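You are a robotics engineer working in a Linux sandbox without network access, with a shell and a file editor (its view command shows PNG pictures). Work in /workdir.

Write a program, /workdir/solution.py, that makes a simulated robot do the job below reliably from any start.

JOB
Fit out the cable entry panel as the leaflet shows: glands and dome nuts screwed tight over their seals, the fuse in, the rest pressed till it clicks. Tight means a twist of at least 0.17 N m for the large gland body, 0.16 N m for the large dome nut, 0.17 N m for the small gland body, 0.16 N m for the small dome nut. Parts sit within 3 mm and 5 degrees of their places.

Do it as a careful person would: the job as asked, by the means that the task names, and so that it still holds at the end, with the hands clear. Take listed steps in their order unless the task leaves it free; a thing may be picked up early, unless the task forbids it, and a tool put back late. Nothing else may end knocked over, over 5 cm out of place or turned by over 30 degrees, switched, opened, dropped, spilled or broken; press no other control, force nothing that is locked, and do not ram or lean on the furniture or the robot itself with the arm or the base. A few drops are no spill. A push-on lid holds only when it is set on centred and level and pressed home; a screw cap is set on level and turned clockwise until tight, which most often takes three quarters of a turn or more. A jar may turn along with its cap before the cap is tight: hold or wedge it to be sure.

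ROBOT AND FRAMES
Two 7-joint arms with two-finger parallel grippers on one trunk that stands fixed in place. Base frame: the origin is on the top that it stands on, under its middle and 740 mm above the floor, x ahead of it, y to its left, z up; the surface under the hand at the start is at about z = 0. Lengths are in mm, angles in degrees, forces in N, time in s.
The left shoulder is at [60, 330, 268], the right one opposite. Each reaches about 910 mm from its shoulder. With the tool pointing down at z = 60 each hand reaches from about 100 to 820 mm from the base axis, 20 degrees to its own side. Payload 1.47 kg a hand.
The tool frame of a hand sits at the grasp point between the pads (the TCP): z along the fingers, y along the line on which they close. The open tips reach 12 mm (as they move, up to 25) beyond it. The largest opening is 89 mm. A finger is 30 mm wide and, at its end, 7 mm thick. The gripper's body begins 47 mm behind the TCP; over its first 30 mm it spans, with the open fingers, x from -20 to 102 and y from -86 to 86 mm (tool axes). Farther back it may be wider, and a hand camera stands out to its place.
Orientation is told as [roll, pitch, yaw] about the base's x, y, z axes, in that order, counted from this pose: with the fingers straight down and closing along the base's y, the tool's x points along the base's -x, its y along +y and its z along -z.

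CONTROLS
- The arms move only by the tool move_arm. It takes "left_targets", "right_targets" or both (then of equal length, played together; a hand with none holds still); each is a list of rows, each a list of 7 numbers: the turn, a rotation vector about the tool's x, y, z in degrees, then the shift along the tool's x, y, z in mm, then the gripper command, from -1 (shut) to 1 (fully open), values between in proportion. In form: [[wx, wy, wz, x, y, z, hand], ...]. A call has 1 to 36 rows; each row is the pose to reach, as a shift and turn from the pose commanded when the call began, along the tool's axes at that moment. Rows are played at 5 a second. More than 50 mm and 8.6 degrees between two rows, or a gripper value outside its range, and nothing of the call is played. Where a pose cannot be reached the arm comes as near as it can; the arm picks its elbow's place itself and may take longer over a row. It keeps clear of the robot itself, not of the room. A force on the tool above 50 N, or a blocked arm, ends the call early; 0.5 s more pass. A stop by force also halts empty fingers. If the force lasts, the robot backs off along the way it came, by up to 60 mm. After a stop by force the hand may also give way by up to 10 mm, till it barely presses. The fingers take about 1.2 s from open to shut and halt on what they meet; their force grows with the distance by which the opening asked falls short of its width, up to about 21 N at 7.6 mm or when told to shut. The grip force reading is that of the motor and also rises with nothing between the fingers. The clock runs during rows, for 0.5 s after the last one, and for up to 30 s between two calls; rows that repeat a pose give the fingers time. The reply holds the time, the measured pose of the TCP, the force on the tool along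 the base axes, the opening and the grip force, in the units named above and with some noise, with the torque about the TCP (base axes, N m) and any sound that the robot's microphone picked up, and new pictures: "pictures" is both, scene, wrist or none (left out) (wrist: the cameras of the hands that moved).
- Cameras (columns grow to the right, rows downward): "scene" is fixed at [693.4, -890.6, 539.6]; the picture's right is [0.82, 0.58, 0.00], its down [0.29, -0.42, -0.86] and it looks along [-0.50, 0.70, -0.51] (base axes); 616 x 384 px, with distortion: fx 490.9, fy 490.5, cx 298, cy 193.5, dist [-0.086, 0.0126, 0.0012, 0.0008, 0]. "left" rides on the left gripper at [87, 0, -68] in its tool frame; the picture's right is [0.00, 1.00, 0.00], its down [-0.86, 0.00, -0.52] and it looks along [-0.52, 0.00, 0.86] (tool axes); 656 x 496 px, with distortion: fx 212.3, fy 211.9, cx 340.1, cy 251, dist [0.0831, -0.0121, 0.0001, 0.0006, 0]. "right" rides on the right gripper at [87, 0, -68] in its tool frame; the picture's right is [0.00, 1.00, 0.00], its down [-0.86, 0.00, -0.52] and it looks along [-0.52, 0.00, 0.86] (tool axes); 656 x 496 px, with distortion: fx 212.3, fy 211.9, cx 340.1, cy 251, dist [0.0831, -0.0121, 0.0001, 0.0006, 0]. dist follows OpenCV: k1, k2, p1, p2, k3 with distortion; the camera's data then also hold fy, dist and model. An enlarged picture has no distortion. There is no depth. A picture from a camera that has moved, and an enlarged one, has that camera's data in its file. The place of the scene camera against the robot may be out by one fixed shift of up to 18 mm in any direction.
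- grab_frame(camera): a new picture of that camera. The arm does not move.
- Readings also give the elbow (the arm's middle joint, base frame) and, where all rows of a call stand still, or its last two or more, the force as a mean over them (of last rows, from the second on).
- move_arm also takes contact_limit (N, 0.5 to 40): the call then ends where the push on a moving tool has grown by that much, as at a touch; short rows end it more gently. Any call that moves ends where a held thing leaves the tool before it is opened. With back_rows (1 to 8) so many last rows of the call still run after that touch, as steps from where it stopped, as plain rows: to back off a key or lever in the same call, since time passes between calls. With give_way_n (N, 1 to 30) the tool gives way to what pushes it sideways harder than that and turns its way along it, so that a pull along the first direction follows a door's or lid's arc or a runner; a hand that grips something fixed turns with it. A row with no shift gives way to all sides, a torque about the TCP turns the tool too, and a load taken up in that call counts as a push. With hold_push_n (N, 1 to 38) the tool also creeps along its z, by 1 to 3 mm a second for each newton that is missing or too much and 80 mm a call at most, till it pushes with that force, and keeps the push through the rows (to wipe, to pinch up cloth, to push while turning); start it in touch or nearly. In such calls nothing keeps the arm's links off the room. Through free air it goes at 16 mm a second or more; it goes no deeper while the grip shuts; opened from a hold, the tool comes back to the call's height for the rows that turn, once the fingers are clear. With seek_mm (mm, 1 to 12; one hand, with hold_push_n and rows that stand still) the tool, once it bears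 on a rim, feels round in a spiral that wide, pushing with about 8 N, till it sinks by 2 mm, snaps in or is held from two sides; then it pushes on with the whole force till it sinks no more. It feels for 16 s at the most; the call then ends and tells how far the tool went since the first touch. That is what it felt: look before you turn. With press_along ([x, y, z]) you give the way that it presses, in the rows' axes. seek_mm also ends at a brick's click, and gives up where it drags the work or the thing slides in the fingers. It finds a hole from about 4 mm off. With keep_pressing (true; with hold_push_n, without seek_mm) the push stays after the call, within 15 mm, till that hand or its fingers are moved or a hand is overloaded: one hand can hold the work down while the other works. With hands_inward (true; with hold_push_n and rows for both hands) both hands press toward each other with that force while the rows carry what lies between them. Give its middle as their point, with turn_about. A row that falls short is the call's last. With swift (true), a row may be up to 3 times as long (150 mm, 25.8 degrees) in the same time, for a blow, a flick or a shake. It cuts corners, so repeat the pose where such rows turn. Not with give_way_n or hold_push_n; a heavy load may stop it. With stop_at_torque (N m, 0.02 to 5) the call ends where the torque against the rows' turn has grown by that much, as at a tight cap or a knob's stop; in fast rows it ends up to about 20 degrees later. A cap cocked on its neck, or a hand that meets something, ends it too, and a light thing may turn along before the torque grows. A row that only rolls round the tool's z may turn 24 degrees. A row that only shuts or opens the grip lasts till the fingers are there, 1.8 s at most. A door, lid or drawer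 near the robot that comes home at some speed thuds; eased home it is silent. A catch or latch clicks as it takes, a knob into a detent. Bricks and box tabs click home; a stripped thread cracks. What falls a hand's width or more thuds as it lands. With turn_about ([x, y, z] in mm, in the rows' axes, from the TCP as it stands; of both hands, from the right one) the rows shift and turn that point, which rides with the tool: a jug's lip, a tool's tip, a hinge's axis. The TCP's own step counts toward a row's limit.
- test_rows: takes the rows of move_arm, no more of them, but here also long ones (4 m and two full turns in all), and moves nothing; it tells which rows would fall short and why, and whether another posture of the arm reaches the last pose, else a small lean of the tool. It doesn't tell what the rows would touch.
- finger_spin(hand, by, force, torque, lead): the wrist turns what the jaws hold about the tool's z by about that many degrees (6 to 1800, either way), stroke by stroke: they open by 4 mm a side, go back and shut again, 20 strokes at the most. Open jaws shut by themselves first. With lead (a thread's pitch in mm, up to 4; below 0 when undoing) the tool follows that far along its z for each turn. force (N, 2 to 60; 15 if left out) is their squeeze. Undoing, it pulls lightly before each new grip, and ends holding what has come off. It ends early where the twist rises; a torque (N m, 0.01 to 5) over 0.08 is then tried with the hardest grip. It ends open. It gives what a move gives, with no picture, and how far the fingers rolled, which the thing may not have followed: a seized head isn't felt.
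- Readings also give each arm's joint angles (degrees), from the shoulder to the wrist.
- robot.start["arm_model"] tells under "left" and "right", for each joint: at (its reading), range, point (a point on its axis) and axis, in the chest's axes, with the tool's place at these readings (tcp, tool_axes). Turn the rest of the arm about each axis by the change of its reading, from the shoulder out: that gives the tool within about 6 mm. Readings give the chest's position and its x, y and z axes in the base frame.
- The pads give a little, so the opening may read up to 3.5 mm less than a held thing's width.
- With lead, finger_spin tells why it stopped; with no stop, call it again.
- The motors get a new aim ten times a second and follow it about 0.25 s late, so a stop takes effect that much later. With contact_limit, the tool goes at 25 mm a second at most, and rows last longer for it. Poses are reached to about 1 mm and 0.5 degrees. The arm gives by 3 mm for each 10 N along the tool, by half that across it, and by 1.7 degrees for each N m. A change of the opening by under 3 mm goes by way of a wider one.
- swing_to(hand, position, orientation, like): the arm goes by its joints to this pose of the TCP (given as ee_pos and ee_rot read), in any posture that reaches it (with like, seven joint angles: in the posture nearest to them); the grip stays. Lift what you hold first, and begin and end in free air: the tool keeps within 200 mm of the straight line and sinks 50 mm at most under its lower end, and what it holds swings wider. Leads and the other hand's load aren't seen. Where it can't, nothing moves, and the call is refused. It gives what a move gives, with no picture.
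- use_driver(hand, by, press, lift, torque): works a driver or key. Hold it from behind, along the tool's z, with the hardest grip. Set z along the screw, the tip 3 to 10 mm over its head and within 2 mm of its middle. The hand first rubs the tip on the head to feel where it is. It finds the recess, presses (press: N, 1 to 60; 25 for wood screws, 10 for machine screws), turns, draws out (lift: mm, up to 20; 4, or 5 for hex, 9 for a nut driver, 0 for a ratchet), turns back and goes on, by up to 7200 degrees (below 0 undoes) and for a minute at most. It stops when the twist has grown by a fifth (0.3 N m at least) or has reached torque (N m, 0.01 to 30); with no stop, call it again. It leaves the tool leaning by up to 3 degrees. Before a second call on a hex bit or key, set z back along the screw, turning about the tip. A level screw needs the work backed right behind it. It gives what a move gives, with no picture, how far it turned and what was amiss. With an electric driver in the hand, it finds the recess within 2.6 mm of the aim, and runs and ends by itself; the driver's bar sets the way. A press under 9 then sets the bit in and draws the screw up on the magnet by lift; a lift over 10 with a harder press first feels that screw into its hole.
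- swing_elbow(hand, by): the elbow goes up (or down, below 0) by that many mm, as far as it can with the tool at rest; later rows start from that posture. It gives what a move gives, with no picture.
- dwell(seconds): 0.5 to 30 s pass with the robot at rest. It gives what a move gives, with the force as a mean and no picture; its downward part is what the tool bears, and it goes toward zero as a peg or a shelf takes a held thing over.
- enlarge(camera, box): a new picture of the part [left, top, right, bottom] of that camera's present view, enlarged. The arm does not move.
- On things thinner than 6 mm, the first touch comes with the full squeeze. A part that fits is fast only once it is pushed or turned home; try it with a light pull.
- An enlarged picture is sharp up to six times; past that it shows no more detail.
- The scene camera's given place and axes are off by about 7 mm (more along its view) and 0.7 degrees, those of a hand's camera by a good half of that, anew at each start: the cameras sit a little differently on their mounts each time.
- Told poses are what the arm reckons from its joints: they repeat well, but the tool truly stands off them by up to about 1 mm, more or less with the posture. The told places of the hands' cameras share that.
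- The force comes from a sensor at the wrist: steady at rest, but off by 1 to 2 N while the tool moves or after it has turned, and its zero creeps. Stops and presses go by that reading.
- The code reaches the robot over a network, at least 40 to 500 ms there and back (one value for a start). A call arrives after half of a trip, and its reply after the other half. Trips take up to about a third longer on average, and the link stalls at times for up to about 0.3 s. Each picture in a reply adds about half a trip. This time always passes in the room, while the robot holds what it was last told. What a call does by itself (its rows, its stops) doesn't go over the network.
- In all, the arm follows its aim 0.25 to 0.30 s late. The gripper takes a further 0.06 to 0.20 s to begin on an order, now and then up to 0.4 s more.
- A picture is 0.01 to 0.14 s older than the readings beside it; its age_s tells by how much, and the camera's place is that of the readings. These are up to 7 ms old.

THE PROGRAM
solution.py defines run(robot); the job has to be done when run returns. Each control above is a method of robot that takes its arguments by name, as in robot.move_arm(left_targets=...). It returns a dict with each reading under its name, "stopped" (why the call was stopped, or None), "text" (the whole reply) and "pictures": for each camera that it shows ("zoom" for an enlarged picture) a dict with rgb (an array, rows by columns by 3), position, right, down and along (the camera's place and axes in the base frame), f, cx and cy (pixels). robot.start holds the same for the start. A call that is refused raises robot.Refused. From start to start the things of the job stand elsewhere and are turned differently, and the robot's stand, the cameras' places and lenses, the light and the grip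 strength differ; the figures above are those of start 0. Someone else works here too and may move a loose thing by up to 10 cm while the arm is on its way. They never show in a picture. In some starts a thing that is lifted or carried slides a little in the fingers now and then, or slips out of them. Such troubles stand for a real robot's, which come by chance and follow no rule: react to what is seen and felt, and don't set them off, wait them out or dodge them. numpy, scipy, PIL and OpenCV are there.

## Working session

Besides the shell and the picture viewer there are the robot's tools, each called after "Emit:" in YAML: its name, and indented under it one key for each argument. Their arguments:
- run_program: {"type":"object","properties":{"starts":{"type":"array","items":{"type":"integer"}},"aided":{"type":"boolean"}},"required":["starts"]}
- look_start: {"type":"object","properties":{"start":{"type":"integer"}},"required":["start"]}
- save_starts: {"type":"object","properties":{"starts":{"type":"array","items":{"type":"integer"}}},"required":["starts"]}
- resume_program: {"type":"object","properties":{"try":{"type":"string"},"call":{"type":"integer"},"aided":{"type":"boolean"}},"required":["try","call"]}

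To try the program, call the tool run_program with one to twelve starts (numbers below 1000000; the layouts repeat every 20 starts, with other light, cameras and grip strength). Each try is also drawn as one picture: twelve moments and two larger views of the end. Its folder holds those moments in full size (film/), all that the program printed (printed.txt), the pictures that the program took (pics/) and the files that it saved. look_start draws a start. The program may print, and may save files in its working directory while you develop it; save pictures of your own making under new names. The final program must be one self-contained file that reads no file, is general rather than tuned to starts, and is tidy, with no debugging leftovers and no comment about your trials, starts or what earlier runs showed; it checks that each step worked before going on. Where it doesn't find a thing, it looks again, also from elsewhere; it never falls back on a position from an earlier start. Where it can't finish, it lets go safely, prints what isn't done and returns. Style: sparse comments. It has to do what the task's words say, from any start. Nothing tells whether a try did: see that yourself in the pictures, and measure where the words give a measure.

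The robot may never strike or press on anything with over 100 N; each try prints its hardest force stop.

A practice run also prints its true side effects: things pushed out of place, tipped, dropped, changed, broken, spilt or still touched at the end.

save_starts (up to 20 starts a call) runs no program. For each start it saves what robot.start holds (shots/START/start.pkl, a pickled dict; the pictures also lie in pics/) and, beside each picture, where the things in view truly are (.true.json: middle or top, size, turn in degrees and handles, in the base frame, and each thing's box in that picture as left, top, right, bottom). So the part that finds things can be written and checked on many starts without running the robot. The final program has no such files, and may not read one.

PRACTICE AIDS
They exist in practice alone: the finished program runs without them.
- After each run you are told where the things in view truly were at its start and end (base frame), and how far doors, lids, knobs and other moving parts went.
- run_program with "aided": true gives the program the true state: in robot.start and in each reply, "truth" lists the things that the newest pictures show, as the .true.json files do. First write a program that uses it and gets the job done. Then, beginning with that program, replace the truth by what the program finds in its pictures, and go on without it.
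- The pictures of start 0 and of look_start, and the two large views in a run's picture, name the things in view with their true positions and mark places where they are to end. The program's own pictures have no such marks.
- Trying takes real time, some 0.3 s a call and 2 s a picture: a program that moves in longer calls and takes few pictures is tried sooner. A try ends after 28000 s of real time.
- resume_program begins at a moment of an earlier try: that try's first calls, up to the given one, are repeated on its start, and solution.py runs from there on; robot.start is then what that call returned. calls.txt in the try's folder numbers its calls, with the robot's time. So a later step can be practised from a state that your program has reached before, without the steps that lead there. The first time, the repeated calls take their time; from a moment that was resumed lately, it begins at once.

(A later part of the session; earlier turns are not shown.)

```bash
cd /workdir; sed -n 1,345p src/i_job.py
```

```text
# ---------------------------------------------------------------- the job

PITCH = 1.5
TIGHT = 0.36
MAX_LEAN = -78
# For each kind of part: how far above its seat it stops, by how much that may be off, the push, and the shifts
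# along the tool's x at which it is tried. Those with a single try are felt into place instead.
INSERTION = {"body": (6, 1.8, 4.5, (0, 0.7, -0.7)), "nut": (6, 3, 4.5, (0, 0.7, -0.7)),
             "seal": (1, 2, 8, (0,)), "snap": (0, 2.5, 8, (0,)),
             "fuse": (2.5, 3, 7, (0.4, 1.1, -0.3)), "cap": (1.3, 2.5, 4, (0, 0.7, -0.7))}
OTHER_SURVEY = [(330, 30, 60), (330, -20, 60), (330, -65, 60), (380, -100, -40), (520, -45, -90), (520, 0, -60)]


STANDING = level([0, 0, 0])

# Square: the hand's yaw when it is square on the part. Lean: that for putting the part down, if it is only to be moved.
Grip = namedtuple("Grip", "hand square width opening lean")
Sighting = namedtuple("Sighting", "part rest pose support weight views")


class Setback(Exception):
    """A step went wrong in a way that starting over with the part may mend."""


def off_colour(part, pose, view):
    """How far the colour of what is seen at the top of a standing part is from the part's own."""
    ring = around(part.shape.solids[-1].high * [0.85, 0.85, 1], 1.5)[0]
    return np.nan_to_num(tone_gap(np.nanmedian(view.at(view.tones, pose(ring)), axis=0), part.tone), nan=9.0)


def is_lying(pose):
    return 20 < pose.tilt < 160


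def sighting(part, rest, pose, support, views):
    edges = np.mean([len(part.shape.visible(pose, view)[0]) for view in views])
    return Sighting(part, rest, pose, support, (support - 0.2) * np.sqrt(edges), views)


def confirm(part, rest, pose, views):
    """A sighting of the part resting this way about here, which tells how well that agrees with the views."""
    shape, floor = part.shape, pose @ rest.inverse()
    spread = [2, 2, 0.5 if rest is STANDING else 1, 0, 0, 4 if shape.period or is_lying(rest) else 0]
    pose, support = refine(shape, views, pose, spread, frame=floor)
    if rest is STANDING:
        support -= 0.4 * max(0.0, off_colour(part, pose, views[0]) - 1)
    if len(views) > 1 and floor.p[2] < 2.5:
        support += 0.6 * min(0.0, np.mean([standing_out(shape, pose, view) for view in views]) - 0.7)
    return sighting(part, rest, pose, support, views)


def recognise(part, views, foot, reach, rest=STANDING, first_yaw=0):
    """The best sighting of the part standing or lying near this place."""
    steps = np.linspace(-reach, reach, 2 * int(reach / 0.9) + 1)
    yaws = first_yaw + np.arange(0, 90 if is_lying(rest) else part.shape.period or 1, 6)
    pose, _ = search(part.shape, views[:1], [level(foot, yaw) @ rest for yaw in yaws], grid(steps, steps, [0]), 0.7)
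    return confirm(part, rest, pose, views)


def recognise_fallen(part, views, foot):
    """Sightings of the part in each way in which it can come to rest on a level floor."""
    rests = [STANDING] + [rest for rest in part.shape.toppled() if is_lying(rest) or part.kind not in REVERSIBLE]
    return [recognise(part, views, foot, 14, rest, yaw)
            for rest in rests for yaw in range(0, 360 if is_lying(rest) else 1, 90)]


def recognise_propped(part, views, foot):
    """Sightings of the part at any tilt and height, as when it has come to rest on or against something."""
    shape, steps = part.shape, np.arange(-24, 25, 3)
    turns = [turn("zyz", [roll - heading, tilt, heading])
             for tilt in range(0, 91 if part.kind in REVERSIBLE else 181, 15)
             for heading in np.linspace(0, 360, 1 + int(22 * np.sin(np.radians(tilt))), endpoint=False)
             for roll in range(0, shape.period or 1, 20)]
    sightings = []
    for guess in hunt(shape, views, turns, foot + grid(steps, steps, np.arange(3, 40, 3)))[:40]:
        spread, frame = [3, 3, 3, 10, 10, 10 if shape.period else 0], Pose(guess(shape.middle), guess.R)
        pose, support = refine(shape, views, guess, spread, (2.5, 1.5, 1, 0.6, 0.4), frame)
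        rest = shape.resting(turn("z", -bearing(pose.R[:, 2])) @ pose.R)
        sightings.append(sighting(part, rest, pose, support, views))
    return sightings


def lean_for(held):
    """The lean of the hand in which a part that is held like this stands upright."""
    return np.degrees(np.arctan2(-held.R[0, 2], -held.R[2, 2]))


def pad_cover(shape, held, tip):
    """How long a stretch of the part the pads would bear on."""
    x, y, z = held(shape.surface).T
    between = (np.abs(x) < 15) & (z < tip)
    touched = (y > y.max(where=between, initial=0) - 0.12) & (np.abs(x) < 14.3) & (z < tip - 0.7)
    return np.hypot(np.ptp(x[touched]), np.ptp(z[touched])) if touched.any() else 0.0


def holds_on(shape, rest, goal):
    """A resting part's width, and holds on it: their cost, the hand, and its lean for giving the part the goal tilt."""
    low, high = rest(shape.corners).min(0), rest(shape.corners).max(0)
    width = high[1] - low[1]
    tip, fingers = tip_reach(width), np.vstack([hand_points(width), hand_points(width + 10)])
    # A part that is let go of a little short of upright falls the rest of the way by itself.
    slack = 5 if goal else 0.45 * np.degrees(np.arctan(shape.solids[0].low[:, 1].max() / shape.middle[2]))
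    holds = {}
    for lean in (25, 18, 10, 0, -15):
        exact = lean - rest.tilt + goal
        final = float(np.clip(-66, exact, exact + slack))
        tipped = hanging([0, 0, 0], 0) @ leaning(final)
        lowest = hanging([0, low[1] + width / 2, 0], 180) @ leaning(lean) @ level(-tip * UP)
        lowest = lowest.shifted(-lowest(fingers)[:, 2].min() * UP)
        for x, z in grid(range(-11, 32, 3), np.arange(1, high[2] - 2, 2)) if final > MAX_LEAN else ():
            hand = lowest.shifted([x, 0, z])
            held = hand.inverse() @ rest
            drop = max(0.0, (tipped @ held)(shape.corners)[:, 2].min() - tipped(fingers)[:, 2].min() + 1.5)
            cover, middle = pad_cover(shape, held, tip), held(shape.middle)
            if abs(goal - rest.tilt) < 1 and abs(middle[0]) < 11.5 and middle[2] < tip - 1.5:
                cover = max(cover, 4.1)
            if drop < (8 if goal else 4) and cover > 4:
                cost = drop + 40 / cover + 2 * (final - exact) / slack + abs(final) / 5 + (z < 2) + abs(x) / 15
                holds.setdefault((lean, x // 6, z // 8), []).append((cost, hand, final))
    return width, [min(group, key=lambda hold: hold[0]) for group in holds.values()]


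def measure_held(shape, view, guess):
    """The pose of a part in the fingers, where it may have slid and tipped between the pads."""
    closing = view.hand.R[:, 1]
    middle = guess([0, 0, shape.height / 2])
    across = unit(np.cross(closing, middle - view.pose.p))
    frame = Pose(middle, np.c_[across, closing, np.cross(across, closing)])
    pose, support = refine(shape, [view], guess, [1, 0.6, 0, 0.7, 1.5, 0.7], frame=frame)
    if support < 0.55:
        poses = [frame @ Pose(np.zeros(3), turn("y", angle)) @ frame.inverse() @ guess for angle in range(-24, 25, 4)]
        shifts = grid(np.arange(-8, 8.1, 0.5), [-0.5, 0, 0.5], np.arange(-8, 8.1, 2)) @ frame.R.T
        start, _ = search(shape, [view], poses, shifts, 0.5)
        slid, better = refine(shape, [view], guess, [4, 0.6, 3, 0.7, 8, 0.7], (1, 0.6, 0.4), frame, start)
        if better > support + 0.1:
            return slid, better
    return pose, support


class Job(Cell):
    def __init__(self, robot):
        super().__init__(robot)
        self.part = self.held = self.lean = None
        self.width = 0.0
        self.clicks = 0
        self.doubts = []

    # ------------------------------------------------------------ fetching

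    def hover(self, thing, part):
        """Brings the camera as nearly over the thing as it can go and looks at it."""
        arm = self.arm
        width = part.shape.across(0)
        grip = thing.foot + (part.tips + tip_reach(width)) * UP
        hands = self.handiest([arm.posed(grip, twist) for twist in range(-165, 166, 15)], width + 12, thing)
        others = [arm.posed(grip, twist) for twist in (0, 60, -60, 120, -120)]
        for hand in hands[:4] + others:
            for offset, z in ((87, 125), (87, 175), (45, 135), (45, 200)):
                goal = Pose(np.r_[hand([-offset, 0, 0])[:2], z + thing.foot[2]], hand.R)
                clear = clearances(self.boxes(), [goal], hand_points(arm.opening)).min() > 12
                if clear and abs(arm.twist(goal) - arm.twist(hand)) < 60 and self.travel(goal):
                    side = 66 if thing.racked and thing.radius < 4 else 42 if thing.stray else 36
                    return self.look(thing.foot + grid([-side, side], [-side, side], [0, 32]))
        return None

    def look_aslant(self, thing, yaw):
        """A view of the thing from further back, with the hand as near to this yaw as it can go."""
        arm = self.arm
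        for turned in (0, 30, -30, 60, -60):
            goal = hanging(np.r_[thing.foot[:2], arm.aim.p[2]], yaw + turned) @ level([15, 0, 0])
            clear = clearances(self.boxes(), [goal], hand_points(arm.opening)).min() > 12
            if clear and abs(arm.twist(goal)) < MAX_TWIST and self.travel(goal):
                break
        view = self.look(thing.foot + grid([-44, 44], [-44, 44], [0, 36]))
        keep("case", "aslant", self.part.name, thing.foot)
        return view

    def make_out(self, thing, part, standing):
        """A sighting from several sides of a thing that is either the one seen standing or the part, fallen."""
        def best_of(sightings):
            return max(filter(self.has_room_for, sightings), key=lambda seen: seen.weight, default=None)

        arm = self.arm
        views = standing.views + [self.look_aslant(thing, arm.aim.yaw)]
        best = best_of([recognise(standing.part, views, thing.foot, 14)] + recognise_fallen(part, views, thing.foot))
        trace(" level", best and (best.part.name, round(best.rest.tilt), best.support, best.weight, truth(best.part, best.pose)))
        props = self.boxes(thing)[len(TRUNK):]
        if (best and best.support > 0.6) or min(distance(box, thing.foot + 10 * UP) for box in props) > 25:
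            return best if best and best.support > 0.36 and best.weight > 2 else None
        twists = np.sort(wrap(arm.twist(arm.aim) + np.array([90, 180, 270])))
        views = views[1:] + [self.look_aslant(thing, arm.posed(thing.foot, twist).yaw) for twist in twists]
        sightings = recognise_propped(part, views, thing.foot)
        if best:
            again = confirm(best.part, best.rest, best.pose, views)
            trace(" level4", again.support, again.weight)
            sightings.append(again._replace(weight=1.15 * again.weight))
        best = best_of(sightings)
        trace(" propped", best and (best.part.name, round(best.rest.tilt), best.support, best.weight, truth(best.part, best.pose)))
        return best if best and best.support > 0.4 and best.weight > 2.7 else None

    def examine(self, thing, part, view):
        """A sighting of what the thing is, if it is any part that is standing, or this one in any position."""
        reach, least = 14.0 if thing.stray else 9.0, 0.36
        if thing.racked and thing.radius < 4:
            steps = np.arange(-6, 6.1)
            rack, _ = search(RACK, [view], [self.rack @ level([0, 0, 0], yaw) for yaw in range(-4, 5)],
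                             grid(steps, steps, [0]), 1.0)
            thing.foot, reach, least = rack(SOCKETS[1]), 2.0, 0.45
        done = [fitted.name for fitted, _ in self.fitted]
        kin = [other for other in PARTS if other.name not in done and (other.kind == "fuse") == (part.kind == "fuse")]
        best = max((recognise(other, [view], thing.foot, reach) for other in kin), key=lambda seen: seen.support)
        keep("case", "high", part.name, thing.foot)
        trace(" examine", thing.foot, best.part.name, best.support, truth(best.part, best.pose))
        if not thing.racked and (thing.stray or best.support < 0.45):
            best = self.make_out(thing, part, best)
        if best is None or best.support < least:
            return None
        corners, middle = best.pose(best.part.shape.corners), best.pose(best.part.shape.middle)
        floor = corners[:, 2].min()
        thing.foot = np.r_[middle[:2], floor if abs(floor - thing.foot[2]) > 2.2 else thing.foot[2]]
        thing.radius = np.linalg.norm((corners - middle)[:, :2], axis=1).max() - 2
        thing.is_not, thing.doubt = {other.name for other in PARTS if other is not best.part}, -5.0
        self.things = [thing] + [other for other in self.things
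                                 if np.linalg.norm(other.foot - thing.foot) > max(10, thing.radius + 2)]
        return best

    def has_room_for(self, seen):
        """False if the part would be sunk into a clamp or one of the feet."""
        corners = seen.pose(seen.part.shape.corners)
        return min(distance(box, corners).min() for box in fixture_boxes(self.panel)[2:]) > -2

    def perches(self, part):
        """Its own place and the fitted parts, on which a part that has fallen does not show from high up."""
        tops = {part.hole: 0} | {other.hole: other.seat + other.shape.height for other, _ in self.fitted}
        return [Thing(np.r_[self.panel([*HOLES[hole][0], 0])[:2], max(PANEL_TOP, top - 22)], 16, part.tone, 2.5, True)
                for hole, top in tops.items()]

    def find(self, part, afresh):
        """Goes through the likely things and gives those that are the part; surveys the table when they run out."""
        def doubt(thing):
            misses = sum(np.linalg.norm((hand.p - thing.foot)[:2]) < 25 for hand in self.tried)
            return thing.unlike(part) + misses / 2 + 2 * (afresh and not thing.stray)

        for survey in (None, SURVEY, OTHER_SURVEY)[afresh:]:
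            suspects = (self.survey(survey) if survey else []) + (self.perches(part) if survey is SURVEY else [])
            for thing in sorted(self.things + suspects, key=doubt):
                if part.name not in thing.is_not and thing.unlike(part) < 3.5:
                    thing.is_not.add(part.name)
                    view = self.hover(thing, part)
                    seen = view and self.examine(thing, part, view)
                    if seen and seen.part is part:
                        centred = np.linalg.norm((seen.pose.p - self.hole(part).p)[:2]) < 2.5
                        if centred and seen.pose.tilt < 5 and seen.pose.p[2] < part.entry - 2:
                            self.things.remove(thing)
                            return
                        yield thing, seen
                    elif not (seen or survey or thing.stray):
                        break

    def fitting_grips(self, part, seen, thing):
        """Ways to grip a standing part from which it can be fitted, best first."""
        shape, yaw = part.shape, seen.pose.yaw
        squares = {0: [range(0, 360, 15)], 60: [range(0, 360, 60)], 360: [(0, 180), (90, 270)]}[shape.period]
        for skew in (0, 10, 20) if shape.period else (0,):
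            for angles in squares:
                width, opening = shape.across(angles[0]), shape.across(angles[0] + skew) + 11
                point = thing.foot + (part.tips + tip_reach(width)) * UP
                hands = [hanging(point, yaw + angle + side) for angle in angles for side in {-skew, skew}]
                for hand in self.handiest(hands, opening, thing, least=1.5)[:5]:
                    angle = min(angles, key=lambda angle: abs(wrap(hand.yaw - yaw - angle)))
                    seated = hanging(self.hole(part).p, self.panel.yaw + angle)
                    if shape.period < 360 or abs(self.arm.twist(seated)) < MAX_TWIST - 5:
                        yield Grip(hand, yaw + angle, width, opening, None)

    def other_grips(self, part, seen, thing):
        """Ways to grip a part so as to stand it up, to lay it on its side, or else just to move it."""
        shape, rest = part.shape, seen.rest
        heading = (seen.pose @ rest.inverse()).yaw
        alike = 180 if part.kind in REVERSIBLE and abs(rest.tilt - 90) < 3 else 360
        alike = min(shape.period or 30, 180) if abs(wrap(rest.tilt, 180)) < 3 else alike
        tiers = [] if rest.tilt < 3 else [(0, 90 if rest.tilt > 120 else 0)]
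        squarest_first = sorted(range(0, alike, 15), key=lambda about: (abs(wrap(about, 90)), about % 180))
        tiers += [(about, rest.tilt) for about in squarest_first]
        for margin, least in ((10, 0.6), (6, 0.3)):
            for about, goal in tiers:
                width, holds = holds_on(shape, level([0, 0, 0], about) @ rest, goal)
                holds = [(cost, level(thing.foot, heading - about + yaw) @ hand, lean)
                         for cost, hand, lean in holds for yaw in range(0, 360, alike)]
                if holds:
                    (costs, hands, leans), grips = zip(*holds), {}
                    for k in self.ranking(hands, width + margin, thing, least=least, costs=5 * np.array(costs)):
                        grip = Grip(hands[k], hands[k].yaw, width, width + margin, leans[k])
                        grips.setdefault((round(grip.square), round(grip.lean)), grip)
                    yield from list(grips.values())[:6]

    def fetch(self, part, thing, seen):
        """Takes the part in the fingers. False if it is out of reach."""
        arm, shape = self.arm, part.shape
        for grip in chain(self.fitting_grips(part, seen, thing) if seen.rest is STANDING else (),
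                          self.other_grips(part, seen, thing)):
            top = max(seen.pose(shape.corners)[:, 2].max(), thing.foot[2] + 28)
            rise = top + 12 - grip.hand(hand_points(grip.width))[:, 2].min()
            if abs(arm.asked - grip.opening) > 1:
                arm.jaws(grip.opening)
            if self.travel(grip.hand.shifted(rise * UP), onward=grip.hand):
                break
        else:
            print(f"{part.name}: no grip is within reach")
            return False
        trace(" grip", grip, arm.twist(grip.hand), arm.joints)
        self.tried.append(grip.hand)
        thing.stray = not thing.racked
        low = self.look(shape.box(seen.pose, 5))
        turning, floor = 1 if shape.period or is_lying(seen.rest) else 0, level(thing.foot)
        pose, _ = refine(shape, seen.views + [low], seen.pose, [1.5, 1.5, 0.7, 0, 0, 2 * turning], frame=floor)
        pose, support = refine(shape, [low], pose, [0.6, 0.6, 0.3, 0, 0, turning], frame=floor)
        trace(" low", support, pose.p - seen.pose.p, truth(part, pose))
        keep("case", "low", part.name, tuple(pose))
        if support < 0.25:
            raise Setback("it is no longer where it was seen")
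        hand = grip.hand.shifted((pose(shape.middle) - thing.foot) * [1, 1, 0])
        if not (arm.go(hand.shifted((rise - 8) * UP)) and arm.lower(rise - 8, 6, 3)):
            arm.lift(rise)
            raise Setback("the fingers could not get down beside it")
        arm.jaws(0)
        arm.play([arm.aim])
        if not max(1.5, grip.width - 4 if grip.lean is None else 0) < arm.opening < grip.opening - 3:
            arm.jaws(grip.opening)
            arm.lift(rise)
            raise Setback("the fingers did not close on it")
        if arm.opening > grip.width + 1.5:
            # It has not turned square between the pads, so it is moved to where it can be gripped better.
            grip = grip._replace(square=arm.pose.yaw, width=arm.opening, lean=grip.lean or 0.0)
        held = arm.pose.inverse() @ Pose(pose.p, turn("z", arm.pose.yaw - grip.square) @ seen.pose.R)
        sideways = held(shape.corners)[:, 1]
        self.held = held.shifted([0, -(sideways.min() + sideways.max()) / 2, 0])
        self.width, self.lean = grip.width, grip.lean
        self.things.remove(thing)
        self.draw_out(shape)
        return True

    def draw_out(self, shape):
        """Draws a held part that reaches under the panel clear of its edge."""
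```

```bash
cd /workdir; sed -n 346,645p src/i_job.py; cat src/z_run.py
```

```text
        x, y, z = (self.panel.inverse() @ self.arm.pose @ self.held)(shape.corners).T
        depth = 62 - np.abs(y).min(where=(np.abs(x) < 137) & (z < -25), initial=62)
        if depth > 0:
            self.arm.go(self.arm.aim.shifted((depth + 5) * np.sign(y.mean()) * self.panel.R[:, 1] + 2 * UP), 8)

    def check_grip(self):
        arm = self.arm
        if 1.5 <= arm.opening < self.width - 3:
            arm.play([arm.aim] * 5)
        if arm.opening < 1.5:
            self.held = None
            raise Setback("it slipped out of the fingers")

    def bring(self, goal, onward):
        """Takes the held part along, if the hand can go on from the goal to the onward pose."""
        way = self.way_to(goal, self.held(self.part.shape.corners), onward)
        arrived = way is not None and self.arm.glide(way)
        self.check_grip()
        return arrived

    def lean_over(self, hand):
        """Above a pose that leans far over, turns the hand and then leans it. True if the wrist is on top."""
        top = np.r_[hand.p[:2], 150]
        if clearances(self.boxes(), [hand], WRIST).min() < 10 or not self.bring(hanging(top, hand.yaw), hand):
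            return False
        if self.bring(Pose(top, hand.R), hand) and abs(self.arm.joints[6]) > 70:
            return True
        trace(" wrist under", self.arm.joints)
        self.straighten()
        return False

    def set_down(self, part):
        """Puts the held part on a free patch of table that is easy to reach."""
        arm, shape = self.arm, part.shape
        lean = lean_for(self.held) if self.lean is None else self.lean
        tipped, steep = hanging([0, 0, 0], 0) @ leaning(lean), lean < -30
        z = -min((tipped @ self.held)(shape.corners)[:, 2].min(), tipped(hand_points(self.width))[:, 2].min() - 1.5)
        steps = np.arange(-400, 401, 20)
        spots = at_height(self.panel.p[:2] + grid(steps, steps), 0)
        room = np.min([distance(box, spots + 5 * UP) for box in self.boxes()], axis=0)
        reach, away = (np.linalg.norm(spots - point, axis=1) for point in (arm.shoulder, self.panel.p))
        cost = np.clip([90 - room, abs(reach - 400) - 80, 110 - spots[:, 0], away - 380], 0, None).sum(0)
        twists = (-120, -105, -90, 90, 105, 120) if steep else range(-120, 121, 30)
        for spot in spots[np.argsort(cost + np.linalg.norm(spots - arm.aim.p, axis=1) / 30)[:180:3]]:
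            hands = [arm.posed(spot + z * UP, twist) @ leaning(lean) for twist in twists]
            hands = [hand.shifted((spot - (hand @ self.held)(shape.middle)) * [1, 1, 0]) for hand in hands]
            for hand in self.handiest(hands, self.width + 10, least=1)[:6:2]:
                if (not steep or self.lean_over(hand)) and self.bring(hand.shifted(12 * UP), hand.shifted(-3 * UP)):
                    arm.lower(16, 4.5)
                    trace(" set down", hand, lean, arm.pose.p - hand.p, arm.joints)
                    arm.jaws(self.width + 10)
                    self.held = None
                    arm.lift(shape.height + 25)
                    self.things.append(Thing(spot, shape.radius, part.tone, -5.0, True))
                    return
        raise Trouble(f"the {part.name} could not be put down")

    # ------------------------------------------------------------ bringing it to its place

    def hole(self, part):
        return self.panel @ level([*HOLES[part.hole][0], 0])

    def carry(self, part, poses):
        """Takes the held part to the first of these poses that it can, about 10 mm over its opening."""
        for pose in poses * 2:
            hand = pose @ self.held.inverse()
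            if self.bring(hand.shifted((part.entry + 10 - part.seat) * UP), hand):
                return pose
        raise Setback("it could not be brought to its place")

    def seats(self, part):
        """The ways in which the part can sit in its place, handiest first."""
        arm, hole = self.arm, self.hole(part)
        point = np.r_[hole.p[:2], part.seat]
        if part.shape.period == 360:
            return [level(point, hole.yaw)]
        offset = Pose(np.zeros(3), DOWN) @ self.held
        poses = [level(point, arm.posed(point, twist).yaw + offset.yaw) for twist in range(-150, 151, 15)]
        hands = [pose @ self.held.inverse() for pose in poses]
        hands = self.handiest(hands, self.width + 10, part.hole, 150 if part.shape.period else None)
        return [hand @ self.held for hand in hands]

    def line_up(self, part, seat):
        """Measures the part in the fingers and the opening under it in one view. Returns the seat as seen."""
        arm, shape = self.arm, part.shape
        stack = [(other, pose) for other, pose in self.fitted if other.hole == part.hole]
        base, base_pose = stack[0] if stack else (None, self.hole(part))
        socket = base.shape if stack else Shape(prism(-0.02, 0, HOLES[part.hole][1]))
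        points = np.vstack([shape.box(arm.pose @ self.held, 4), socket.box(base_pose, 2)])
        view = self.look(points, base)
        guess = view.hand @ self.held
        pose, support = measure_held(shape, view, guess)
        trace(" in hand", support, view.hand.R.T @ (pose.p - guess.p), spin_of(view.hand.R.T @ pose.R @ guess.R.T @ view.hand.R), truth(part, pose))
        keep("case", "held", part.name, (tuple(self.held), tuple(base_pose)))
        if support < 0.3:
            raise Setback("it does not sit in the fingers as it should")
        self.held = view.hand.inverse() @ pose
        view.screens += shape.placed(pose)
        spread = [0.5, 0.5, 0, 0, 0, 2 if socket.period else 0]
        found, support = refine(socket, [view], base_pose, spread, (1, 0.6, 0.4))
        trace(" socket", support, found.p - base_pose.p, found.p - self.hole(part).p)
        return level(np.r_[(found.p if support > 0.3 else seat.p)[:2], part.seat], seat.yaw)

    def foot_height(self):
        return (self.arm.pose @ self.held).p[2]

    def insert(self, part):
        """Lowers the held part into or onto its place, as far as it goes without turning. Returns its seat."""
        arm = self.arm
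        stop, slack, force, shifts = INSERTION[part.kind]
        seat = self.carry(part, self.seats(part))

        def is_in():
            return self.foot_height() < part.seat + stop + slack or arm.clicks > self.clicks

        for attempt in range(3):
            seat = self.line_up(part, seat)
            for shift in shifts:
                hand = seat @ self.held.inverse() @ level([shift, 0, 0])
                arm.go(hand.shifted((part.entry + 3 - part.seat) * UP))
                arm.lower(arm.aim.p[2] - hand.p[2] - stop + 1.5, force)
                trace(" inserted", self.foot_height() - part.seat - stop, arm.clicks)
                if len(shifts) == 1 and not is_in():
                    arm.play([arm.aim] * 2, hold_push_n=8, seek_mm=2 + attempt)
                    trace(" sought", self.foot_height() - part.seat - stop, arm.clicks, (arm.pose @ self.held).p - seat.p)
                self.check_grip()
                if is_in():
                    return seat
            arm.go(hand.shifted((part.entry + 10 - part.seat) * UP), 10)
            self.check_grip()
        raise Setback("it does not go into its place")

    def place(self, part):
        """Puts the held part in, starts its thread if it has one, and lets go. Returns where it should be now."""
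        arm, rest = self.arm, self.arm.force
        pose = self.insert(part)
        if part.shape.period == 60:
            start = arm.aim @ self.held
            turns = [level(-PITCH * angle / 360 * UP, -angle) for angle in range(8, 121, 8)]
            arm.play([start @ step @ self.held.inverse() for step in turns], stop_at_torque=0.5)
            pose = level(np.r_[pose.p[:2], np.clip(self.foot_height(), part.seat + 4.5, part.seat + 6.5)])
        elif arm.force[2] - rest[2] > 6:
            arm.play([arm.aim.shifted(max(1.2, 0.3 * (arm.force[2] - rest[2])) * UP)] * 2)
        arm.jaws(self.width + 11)
        self.held = None
        return pose

    def look_in_place(self, part):
        """The pose of a part that is nowhere else to be found, if it has fallen into its place."""
        arm, shape, hole = self.arm, part.shape, self.hole(part)
        seat = level(np.r_[hole.p[:2], part.seat], hole.yaw)
        self.width = shape.across(0)
        arm.jaws(self.width + 11)
        above = seat([0, 0, shape.height + 22 + tip_reach(0)])
        hands = self.handiest([arm.posed(above, twist) for twist in range(-150, 151, 30)], self.width + 11)
        if any(self.travel(hand) for hand in hands):
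            try:
                pose = self.inspect(part, seat, np.arange(-1.2, 10, 0.4), range(0, shape.period % 360 or 1, 4), 0.45)
                return pose if shape.period == 60 else seat
            except Setback:
                pass
        raise Trouble(f"the {part.name} was not found within reach")

    # ------------------------------------------------------------ making it fast

    def inspect(self, part, guess, rises, yaws=(0,), least=0.3):
        """The pose of a part in its place, where it may stand higher or be turned. Looks from up to three sides."""
        arm, shape = self.arm, part.shape
        for _ in range(3):
            view = self.look(np.vstack([shape.box(guess.shifted(rise * UP), 4) for rise in (min(rises), max(rises))]))
            poses = [guess @ level([0, 0, 0], yaw) for yaw in yaws]
            pose, _ = search(shape, [view], poses, np.outer(rises, UP), 0.5)
            pose, support = refine(shape, [view], pose, [0.3, 0.3, 1.5, 0, 0, 3 if shape.period else 0], (1, 0.6, 0.4))
            trace(" inspect", support, pose, "proud", pose.p[2] - part.seat, truth(part, pose))
            keep("case", "placed", part.name, tuple(guess))
            if support > least and off_colour(part, pose, view) < 2.4:
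                return pose
            arm.roll(60 * np.sign(arm.wound()), rest=1)
        raise Setback("it is not in its place")

    def wind(self, part, guess):
        """With open fingers, turns the hand back and sets it square on the flats. Returns the part's pose."""
        arm = self.arm
        grip = (part.tips + tip_reach(self.width)) * UP
        centred = hanging(guess.p + grip, arm.aim.yaw)
        if arm.pose.apart(centred) > 1.6:
            arm.go(centred)
        arm.roll(-60 * ((155 - arm.wound()) // 60), rest=1)
        pose = self.inspect(part, guess, np.arange(-1.5, 9, 0.4) + part.seat - guess.p[2], range(-30, 30, 4))
        yaw = arm.aim.yaw + wrap(pose.yaw - arm.aim.yaw, 60) - 0.5
        yaw -= 60 * (arm.wound() + yaw - arm.aim.yaw > MAX_TWIST)
        pose = level(np.r_[guess.p[:2], pose.p[2]], yaw)
        arm.go(hanging(pose.p + grip, yaw))
        return pose

    def tighten(self, part):
        """Turns on in small steps with the hardest grip until the twist at rest shows that it is tight."""
        arm = self.arm
        arm.play([arm.aim] * 2)
        rest = arm.moment[2]
        arm.jaws(0)
        for _ in range(12):
            arm.roll(1.0 if part.kind == "body" else 3.0, PITCH, rest=2)
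            if arm.moment[2] - rest >= TIGHT:
                return True
        return False

    def screw(self, part, pose):
        arm = self.arm
        resisted = False
        for _ in range(14):
            pose = self.wind(part, pose)
            proud, twist = pose.p[2] - part.seat, arm.wound()
            tight = resisted and self.tighten(part)
            if not tight:
                arm.jaws(self.width - 3)
                stroke, rate = min(twist + 150, 300), 23 if proud > 2 else 9
                resisted = not arm.roll(stroke, PITCH, rate, rest=1, stop_at_torque=0.25)
                resisted |= arm.opening > self.width + 1.5
            arm.jaws(self.width + 11)
            pose = level(pose.p - PITCH * (twist - arm.wound()) / 360 * UP, arm.pose.yaw)
            if tight:
                if proud > 1.8:
                    raise Trouble(f"the {part.name} binds before it is down")
                return level(np.r_[pose.p[:2], part.seat], pose.yaw)
        raise Trouble(f"the {part.name} does not get tight")

    def press(self, part, pose, forces, opening=0.0):
        """Presses the part down with the finger tips, harder each time, until a click is heard."""
        arm, snaps = self.arm, self.arm.snaps
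        arm.go(hanging(pose([0, 0, part.shape.height + tip_reach(opening) + 4]), arm.aim.yaw), 15)
        arm.jaws(opening)
        arm.lower(pose.p[2] - part.seat + 7.5, 4)
        # The arm gives outward as it pushes, so the push leans toward the shoulder.
        way = unit(0.28 * unit((arm.shoulder - pose.p) * [1, 1, 0]) - UP)
        in_hand = (way @ arm.aim.R).tolist()
        for force in forces:
            if arm.snaps > snaps or not arm.play([arm.aim] * 5, hold_push_n=force, press_along=in_hand):
                break
        trace(" pressed", part.name, force, arm.snaps, arm.pops)
        arm.go(arm.aim.shifted(-10 * way), 5)
        arm.jaws(self.width + 10)

    def seat_it(self, part, seat):
        """Presses a part until it is seen and heard to be home."""
        arm, latches = self.arm, part.kind in ("snap", "cap")
        above = hanging(seat([0, 0, part.shape.height + 14 + tip_reach(0)]), arm.aim.yaw)
        for forces in ((7, 9, 11), (9, 11, 13), (10, 13, 16), (12, 16, 21), None):
            arm.go(above, 15)
            pose = self.inspect(part, seat, np.arange(-1.2, 10, 0.4))
            proud = pose.p[2] - part.seat
            if proud < 3 and arm.clicks > self.clicks if latches else proud < 1.6:
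                break
            if forces is None:
                if proud > 2.5:
                    raise Trouble(f"the {part.name} does not go home")
                self.doubts += [f"the {part.name} was not heard to click home"] if latches else []
                break
            self.press(part, pose, forces)
            if part.kind == "cap" and arm.pops and arm.clicks <= self.clicks:
                # The holder under the cap has come loose, and only takes again when it is pressed itself.
                holder, base = next(item for item in self.fitted if item[0].hole == part.hole)
                self.press(holder, base, forces, self.width + 0.6)
        self.clicks = arm.clicks if latches else self.clicks
        return seat

    def fit(self, part):
        self.part, self.tried, lost = part, [], False
        for _ in range(14):
            try:
                trace("=====", part.name)
                if self.held is not None:
                    self.set_down(part)
                if self.arm.is_contorted():
                    self.straighten()
                found, lost = any(self.fetch(part, *sighted) for sighted in self.find(part, lost)), False
                if found and self.lean is not None:
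                    continue
                pose = self.place(part) if found else self.look_in_place(part)
                pose = self.screw(part, pose) if part.shape.period == 60 else self.seat_it(part, pose)
                self.fitted.append((part, pose))
                self.arm.lift(max(0.0, part.seat + part.shape.height + 40 - self.arm.aim.p[2]))
                keep("fitted", self, part)
                return
            except Setback as setback:
                trace("SETBACK", part.name, setback)
                print(f"{part.name}: {setback}; trying again")
                lost = self.held is None
        raise Trouble(f"the {part.name} could not be fitted")

    def withdraw(self):
        """Lets go of whatever is still in the fingers and lifts the hand clear."""
        arm = self.arm
        try:
            if self.held is not None:
                self.set_down(self.part)
            elif arm.asked < arm.opening - 1:
                arm.jaws(arm.opening + 10)
        finally:
            arm.lift(max(0.0, 220 - arm.aim.p[2]))


def run(robot):
    robot = Spy(robot)  # dev
    job = Job(robot)
    try:
        job.choose_arm()
        job.get_bearings()
        keep("setup", job)
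        for part in chosen(robot):
            job.fit(part)
    except Exception as trouble:
        trace("TROUBLE", __import__("traceback").format_exc())
        print(f"Stopped: {trouble}")
    try:
        if job.arm is not None:
            job.withdraw()
    except Exception as trouble:
        trace("TROUBLE", __import__("traceback").format_exc())
        print(f"While withdrawing: {trouble}")
    done = [part.name for part, _ in job.fitted]
    missing = [f"the {part.name} is not fitted" for part in PARTS if part.name not in done] + job.doubts
    print("Not done: " + "; ".join(missing) if missing else "The panel is fitted out.")
    keep("end", job)
```

```bash
cd /workdir; cat src/g_arm.py; cat dev/x8.py; cat dev/vis.py; cat dev/show.sh; ls runs | grep 033
```

```text
# ---------------------------------------------------------------- arm

class Arm:
    """One arm, moved in the base frame. It keeps track of the commanded pose, from which rows count."""

    def __init__(self, robot, side):
        self.robot, self.side = robot, side
        self.sign = 1 if side == "left" else -1
        self.shoulder = np.array([60.0, 330.0 * self.sign, 0.0])
        self.snaps = self.pops = 0
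        self.read(robot.start)
        self.asked = self.opening
        self.aim, self.fixes = self.pose, 1
        self.lens = View(robot.start["pictures"][side])
        self.seat = self.pose.inverse() @ self.lens.told
        self.mount = np.zeros(7)

    def read(self, reply):
        def reading(name):
            return np.array(reply[f"{self.side}_{name}"], float)
        self.pose = Pose(reading("ee_pos"), turn("xyz", reading("ee_rot")) @ DOWN)
        self.force, self.moment = reading("contact_force"), reading("moment")
        self.opening, self.joints = float(reading("opening")), reading("joint angles")
        self.stopped = reply["stopped"] or ""
        self.short = "out of reach" in reply["text"]
        for line in reply["text"].splitlines():
            if line.startswith("heard:"):
                self.snaps += line.count("snap")
                self.pops += line.count("pop")
        keep("reply", self, reply)

    @property
    def clicks(self):
        """How many catches have been heard to take and not to come loose again."""
        return self.snaps - self.pops

    def azimuth(self, point):
        return bearing(point - self.shoulder)

    def twist(self, pose):
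        """The hand's turn on the arm: 0 with the camera on the side away from the shoulder."""
        return wrap(pose.yaw - self.azimuth(pose.p) - 180)

    def wound(self):
        wrist = self.sign * self.joints[6]
        return wrist + wrap(self.twist(self.aim) - wrist)

    def is_contorted(self):
        return self.aim.tilt < 150 or abs(wrap(self.sign * self.joints[6] - self.twist(self.aim))) > 45

    def point_at(self, radius, azimuth, z):
        return self.shoulder + level([0, 0, z], azimuth)([radius, 0, 0])

    def posed(self, point, twist):
        return hanging(point, self.azimuth(point) + 180 + twist)

    def rows(self, poses, opening=None):
        grip = np.clip((self.asked if opening is None else opening) / 44.4 - 1, -1, 1)
        rows, last = [], np.zeros(3)
        for pose in poses:
            step = self.aim.inverse() @ pose
            vector = spin_of(step.R)
            last = min((vector + 360 * k * unit(vector) for k in (0, -1, 1)), key=lambda v: np.linalg.norm(v - last))
            rows.append([*map(float, last), *map(float, step.p), float(grip)])
        return rows

    def reaches(self, poses, opening=None):
        poses = poses[::-1][::len(poses) // 24 + 1][::-1]
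        try:
            reply = self.robot.test_rows(**{f"{self.side}_targets": self.rows(poses, opening)})
        except self.robot.Refused:
            return False
        return "fall short" not in reply["text"]

    def play(self, poses, **options):
        self.read(self.robot.move_arm(**{f"{self.side}_targets": self.rows(poses)}, pictures="none", **options))
        path, self.aim = [self.aim] + poses, poses[-1]
        trace("   move", len(poses), options, self)
        if self.short or "hold_push_n" in options:
            self.aim, self.fixes = self.pose, 0
        elif self.stopped:
            path = [a.toward(b, share) for a, b in zip(path, path[1:]) for share in np.linspace(0, 1, 12)]
            self.aim, self.fixes = min(path, key=self.pose.apart), min(self.fixes, 1)
        return not (self.stopped or self.short)

    def line(self, goal, step=45.0, start=None):
        start = self.aim if start is None else start
        angle = np.linalg.norm(spin_of(start.R.T @ goal.R))
        count = int(np.ceil(max(np.linalg.norm(goal.p - start.p) / step, angle / 8, 1e-3)))
        return [start.toward(goal, k / count) for k in range(1, count + 1)]

    def follow(self, poses, **options):
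        return all(self.play(poses[k:k + 36], **options) for k in range(0, len(poses), 36))

    def glide(self, poses):
        """Moves through free air, settles, and corrects the idea of the commanded pose by the reading."""
        path, load = [self.aim] + poses, np.linalg.norm(self.force)
        if not self.follow(poses + poses[-1:]):
            return False
        if np.linalg.norm(self.force) > load + 12:
            trace("   BUMP")
            self.follow(self.line(path[-3:][0]))
            return False
        self.fixes = 1 if self.aim.apart(self.pose) > 2.5 else min(self.fixes + 1, 6)
        self.aim = self.aim.toward(self.pose, 1 / self.fixes)
        return True

    def go(self, goal, step=45.0):
        for _ in range(3):
            if self.glide(self.line(goal, step)):
                if self.aim.apart(goal) < 1.6:
                    return True
            elif "left the tool" not in self.stopped:
                break
        return False

    def swing(self, point):
        """Goes by its joints to hang over the point, with the whole arm in one upright plane."""
        pose, like = self.posed(point, 0), [-self.sign * float(self.azimuth(point)), 0, 0, 110, 0, 70, 0]
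        try:
            self.read(self.robot.swing_to(hand=self.side, position=point.tolist(),
                                          orientation=[0, 0, float(wrap(pose.yaw))], like=like))
        except self.robot.Refused:
            return False
        trace("   swing", self.joints, self)
        self.aim, self.fixes = self.pose, 1
        return True

    def jaws(self, opening):
        self.asked = opening
        self.play([self.aim])

    def lower(self, depth, limit, step=1.0):
        """Goes straight down. False if it met more than limit newtons on the way."""
        poses = self.line(self.aim.shifted(-depth * UP), step)
        return self.follow(poses + poses[-1:], contact_limit=limit)

    def lift(self, height, step=30.0):
        return self.go(self.aim.shifted(height * UP), step)

    def roll(self, angle, lead=0.0, rate=23.0, rest=0, **options):
        """Turns the hand clockwise, as seen from above, sinking by lead mm a turn."""
        shares = np.linspace(0, 1, int(np.ceil(abs(angle) / rate)) + 1)[1:]
        poses = [self.aim @ level(lead * angle / 360 * share * UP, angle * share) for share in shares]
        return self.follow(poses + poses[-1:] * rest, **options)

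    def view_of(self, picture):
        view = View(picture, self.mount, self.lens.table)
        # The camera's place is taken from the hand's, so that what is seen and what is moved share one frame.
        view.hand = Pose(self.pose.p, view.told.R @ self.seat.R.T)
        view.told = view.hand @ self.seat
        view.remount(self.mount)
        view.fingers = [block(view.hand, *corners) for corners in finger_blocks(self.opening)]
        keep("picture", self, picture, view)
        return view

    def picture(self):
        return self.view_of(self.robot.grab_frame(camera=self.side)["pictures"][self.side])

    def close_up(self, points):
        """An enlarged picture that takes in these points."""
        self.lens.told = self.pose @ self.seat
        self.lens.remount(self.mount)
        pixels = np.clip(np.nan_to_num(self.lens.project(points)), 0, self.lens.size - 1)
        half = np.clip((pixels.max(0) - pixels.min(0)) / 2, [55, 42], self.lens.size / 2)
        middle = np.clip((pixels.max(0) + pixels.min(0)) / 2, half, self.lens.size - half)
        box = [float(value) for value in np.r_[middle - half, middle + half]]
        return self.view_of(self.robot.enlarge(camera=self.side, box=box)["pictures"]["zoom"])

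def print(*a):
    if str(a[0]).startswith(('FAIL','[')): builtins.print(*a)
def run(robot):
    robot = Spy(robot); job = Job(robot); job.choose_arm(); job.get_bearings(); keep('setup', job); arm = job.arm
    rng = np.random.default_rng(int(abs(arm.mount[0]) * 1e5))
    todo = {PARTS[k].name for k in rng.permutation(12)[:4]}
    if np.allclose(robot.start['pictures']['scene']['position'], [472.2, -964.8, 466.8], atol=0.2): todo = set()
    carry, survey, make_out = job.carry, job.survey, job.make_out
    def seen_make_out(thing, part, standing):
        pickle.dump(dict(t=DEV['t'], fitted=[(p.name, tuple(q)) for p, q in job.fitted], rack=job.rack and tuple(job.rack), things=[(o.foot, o.radius) for o in job.things if o is not thing]), open('states.pkl', 'ab'))
        return make_out(thing, part, standing)
    job.make_out = seen_make_out
    def bad_carry(part, poses):
        if part.name not in todo: return carry(part, poses)
        todo.discard(part.name); glide, rows = arm.glide, arm.rows
        def bad_rows(poses, opening=None):
            r = rows(poses, opening); arm.rows = rows
            for row in r[min(rng.integers(3, 10), len(r) - 3):]: row[6] = float(min(1, (job.width + 25) / 44.4 - 1))
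            return r
        def bad_glide(way):
            arm.glide = glide; arm.rows = bad_rows; ok = glide(way); arm.jaws(0); trace('FORCED', part.name); return ok
        arm.glide = bad_glide
        return carry(part, poses)
    def seen_survey(poses):
        n = DEV['n']; S = []; over = job.overhead
        def overhead(*a):
            v = over(*a); S.append(dict(picture=DEV['last'], hand=tuple(v.hand), opening=arm.opening)); return v
        job.overhead = overhead; out = survey(poses); job.overhead = over
        t = DEV['truth'][job.part.name]; trace('NOW', job.part.name, t['centre'], t['tilt'], job.panel.inverse()(t['centre']).round(), 'seen' if DEV.get('seen', {}).get(job.part.name, 0) > n else 'unseen')
        pickle.dump(dict(t=DEV['t'], views=S, truth=dict(DEV['truth']), name=job.part.name, fitted=[(p.name, tuple(q)) for p, q in job.fitted]), open('surveys.pkl', 'ab'))
        return out
    job.carry, job.survey = bad_carry, seen_survey
    pickle.dump([dict(rgb=v.rgb.astype(np.uint8), told=tuple(v.told), hand=tuple(v.hand)) for v in job.first_views], open('first.pkl', 'wb'))
    failed = set()
    for part in PARTS:
        if part.hole in failed: continue
        t0 = DEV['t']; forced = part.name in todo
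        try: job.fit(part); trace('RESULT ok', part.name, forced, round(DEV['t'] - t0))
        except (Trouble, Setback, robot.Refused) as e:
            trace('RESULT FAIL', part.name, forced, e); failed.add(part.hole); print('FAIL', part.name, e)
            if job.held is not None: arm.jaws(60); job.held = None
            arm.lift(60)
    job.withdraw(); print(job.doubts)
import sys,glob,pickle,json,time,os
import numpy as np
from PIL import Image
sys.path.insert(0,'/workdir/dev')
def fmt(x):
    if isinstance(x,(np.ndarray,np.floating,float)): return str(np.round(np.asarray(x,float),2).tolist()).replace(', ',',')
    if isinstance(x,(list,tuple)): return '['+','.join(fmt(v) for v in x)+']'
    return str(x)
QUIET=[False]
def trace(*a):
    if not QUIET[0]: print(*map(fmt,a))
def keep(*a,**k): pass
def truth(*a): return ""
for f in sorted(glob.glob('/workdir/src/[a-y]_*.py')): exec(compile(open(f).read(),f,'exec'))
def load(f):
    d=json.load(open(f.replace('.png','.json'))); d['rgb']=np.array(Image.open(f).convert('RGB')); return d
def canvas(v): return np.ascontiguousarray(np.clip(v.rgb,0,255).astype(np.uint8))
def dots(im,uv,c=(255,0,255),r=0):
    for u in uv:
        if np.isfinite(u).all() and abs(u).max()<5000: cv2.circle(im,(int(round(u[0])),int(round(u[1]))),r,c,-1)
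def sheet(ims,cols,scale=1,out='/workdir/v/a.png'):
    h=max(i.shape[0] for i in ims); w=max(i.shape[1] for i in ims)
    ims=[np.pad(i,((0,h-i.shape[0]),(0,w-i.shape[1]),(0,0))) for i in ims]; ims+=[ims[0]*0]*(-len(ims)%cols)
    big=np.vstack([np.hstack(ims[i:i+cols]) for i in range(0,len(ims),cols)])
    if scale!=1: big=cv2.resize(big,None,fx=scale,fy=scale,interpolation=cv2.INTER_AREA if scale<1 else cv2.INTER_CUBIC)
    Image.fromarray(big).save(out)
def label(im,t,y=14): cv2.putText(im,t,(3,y),0,.5,(255,255,0),1,cv2.LINE_AA); return im
def cases(pattern):
    out=[]
    for f in sorted(glob.glob(f'/workdir/runs/{pattern}/cases.pkl')):
        with open(f,'rb') as h:
            while True:
                try: c=pickle.load(h)
                except EOFError: break
                c['run']=f.split('/')[-2]; c['hand']=Pose(*c['hand']); out.append(c)
    return out
def view(c): return View(c['picture'],c['mount'],c['table'])
PART={p.name:p for p in PARTS}
SEAT=Pose(np.array([87,0,-68.]),np.array([[0,1,0],[-.857,0,-.515],[-.515,0,.857]]).T)
def tile(v,items,size=380,pad=1.5,mid=None,rad=None):
    sh,P=items[0]; im=canvas(v); mid=P([0,0,sh.height/2]) if mid is None else mid; c=v.project(mid); s=(rad or max(sh.radius,sh.height/2)*pad)/v.pixel_size(mid)
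    A=np.array([[1,0,s-c[0]],[0,1,s-c[1]]])*size/2/s
    im=cv2.warpAffine(im,A,(size,size),flags=cv2.INTER_CUBIC); im=(255*(im/255.)**.7).astype(np.uint8)
    for (sh,P),col in zip(items,[(255,0,255),(255,255,0),(0,255,255)]): dots(im,v.project(P(sh.visible(P,v)[0]))@A[:,:2].T+A[:,2],col,1)
    return im
show () 
{ 
    awk -v a="===== $2" -v b="RESULT .*$2" 'index($0,a){f=1} f{print} $0~b{if(f)exit}' runs/${RUN:-033}_start$1/log.txt | grep -vE "^[0-9]+ +(move|way to|no way|test:|swing|stock|rack)" | cut -c1-${3:-170}
}
033_start322
033_start330
033_start331
033_start332
033_start333
033_start334
033_start335
033_start336
033_start337
033_start338
033_start339
033_start340
```

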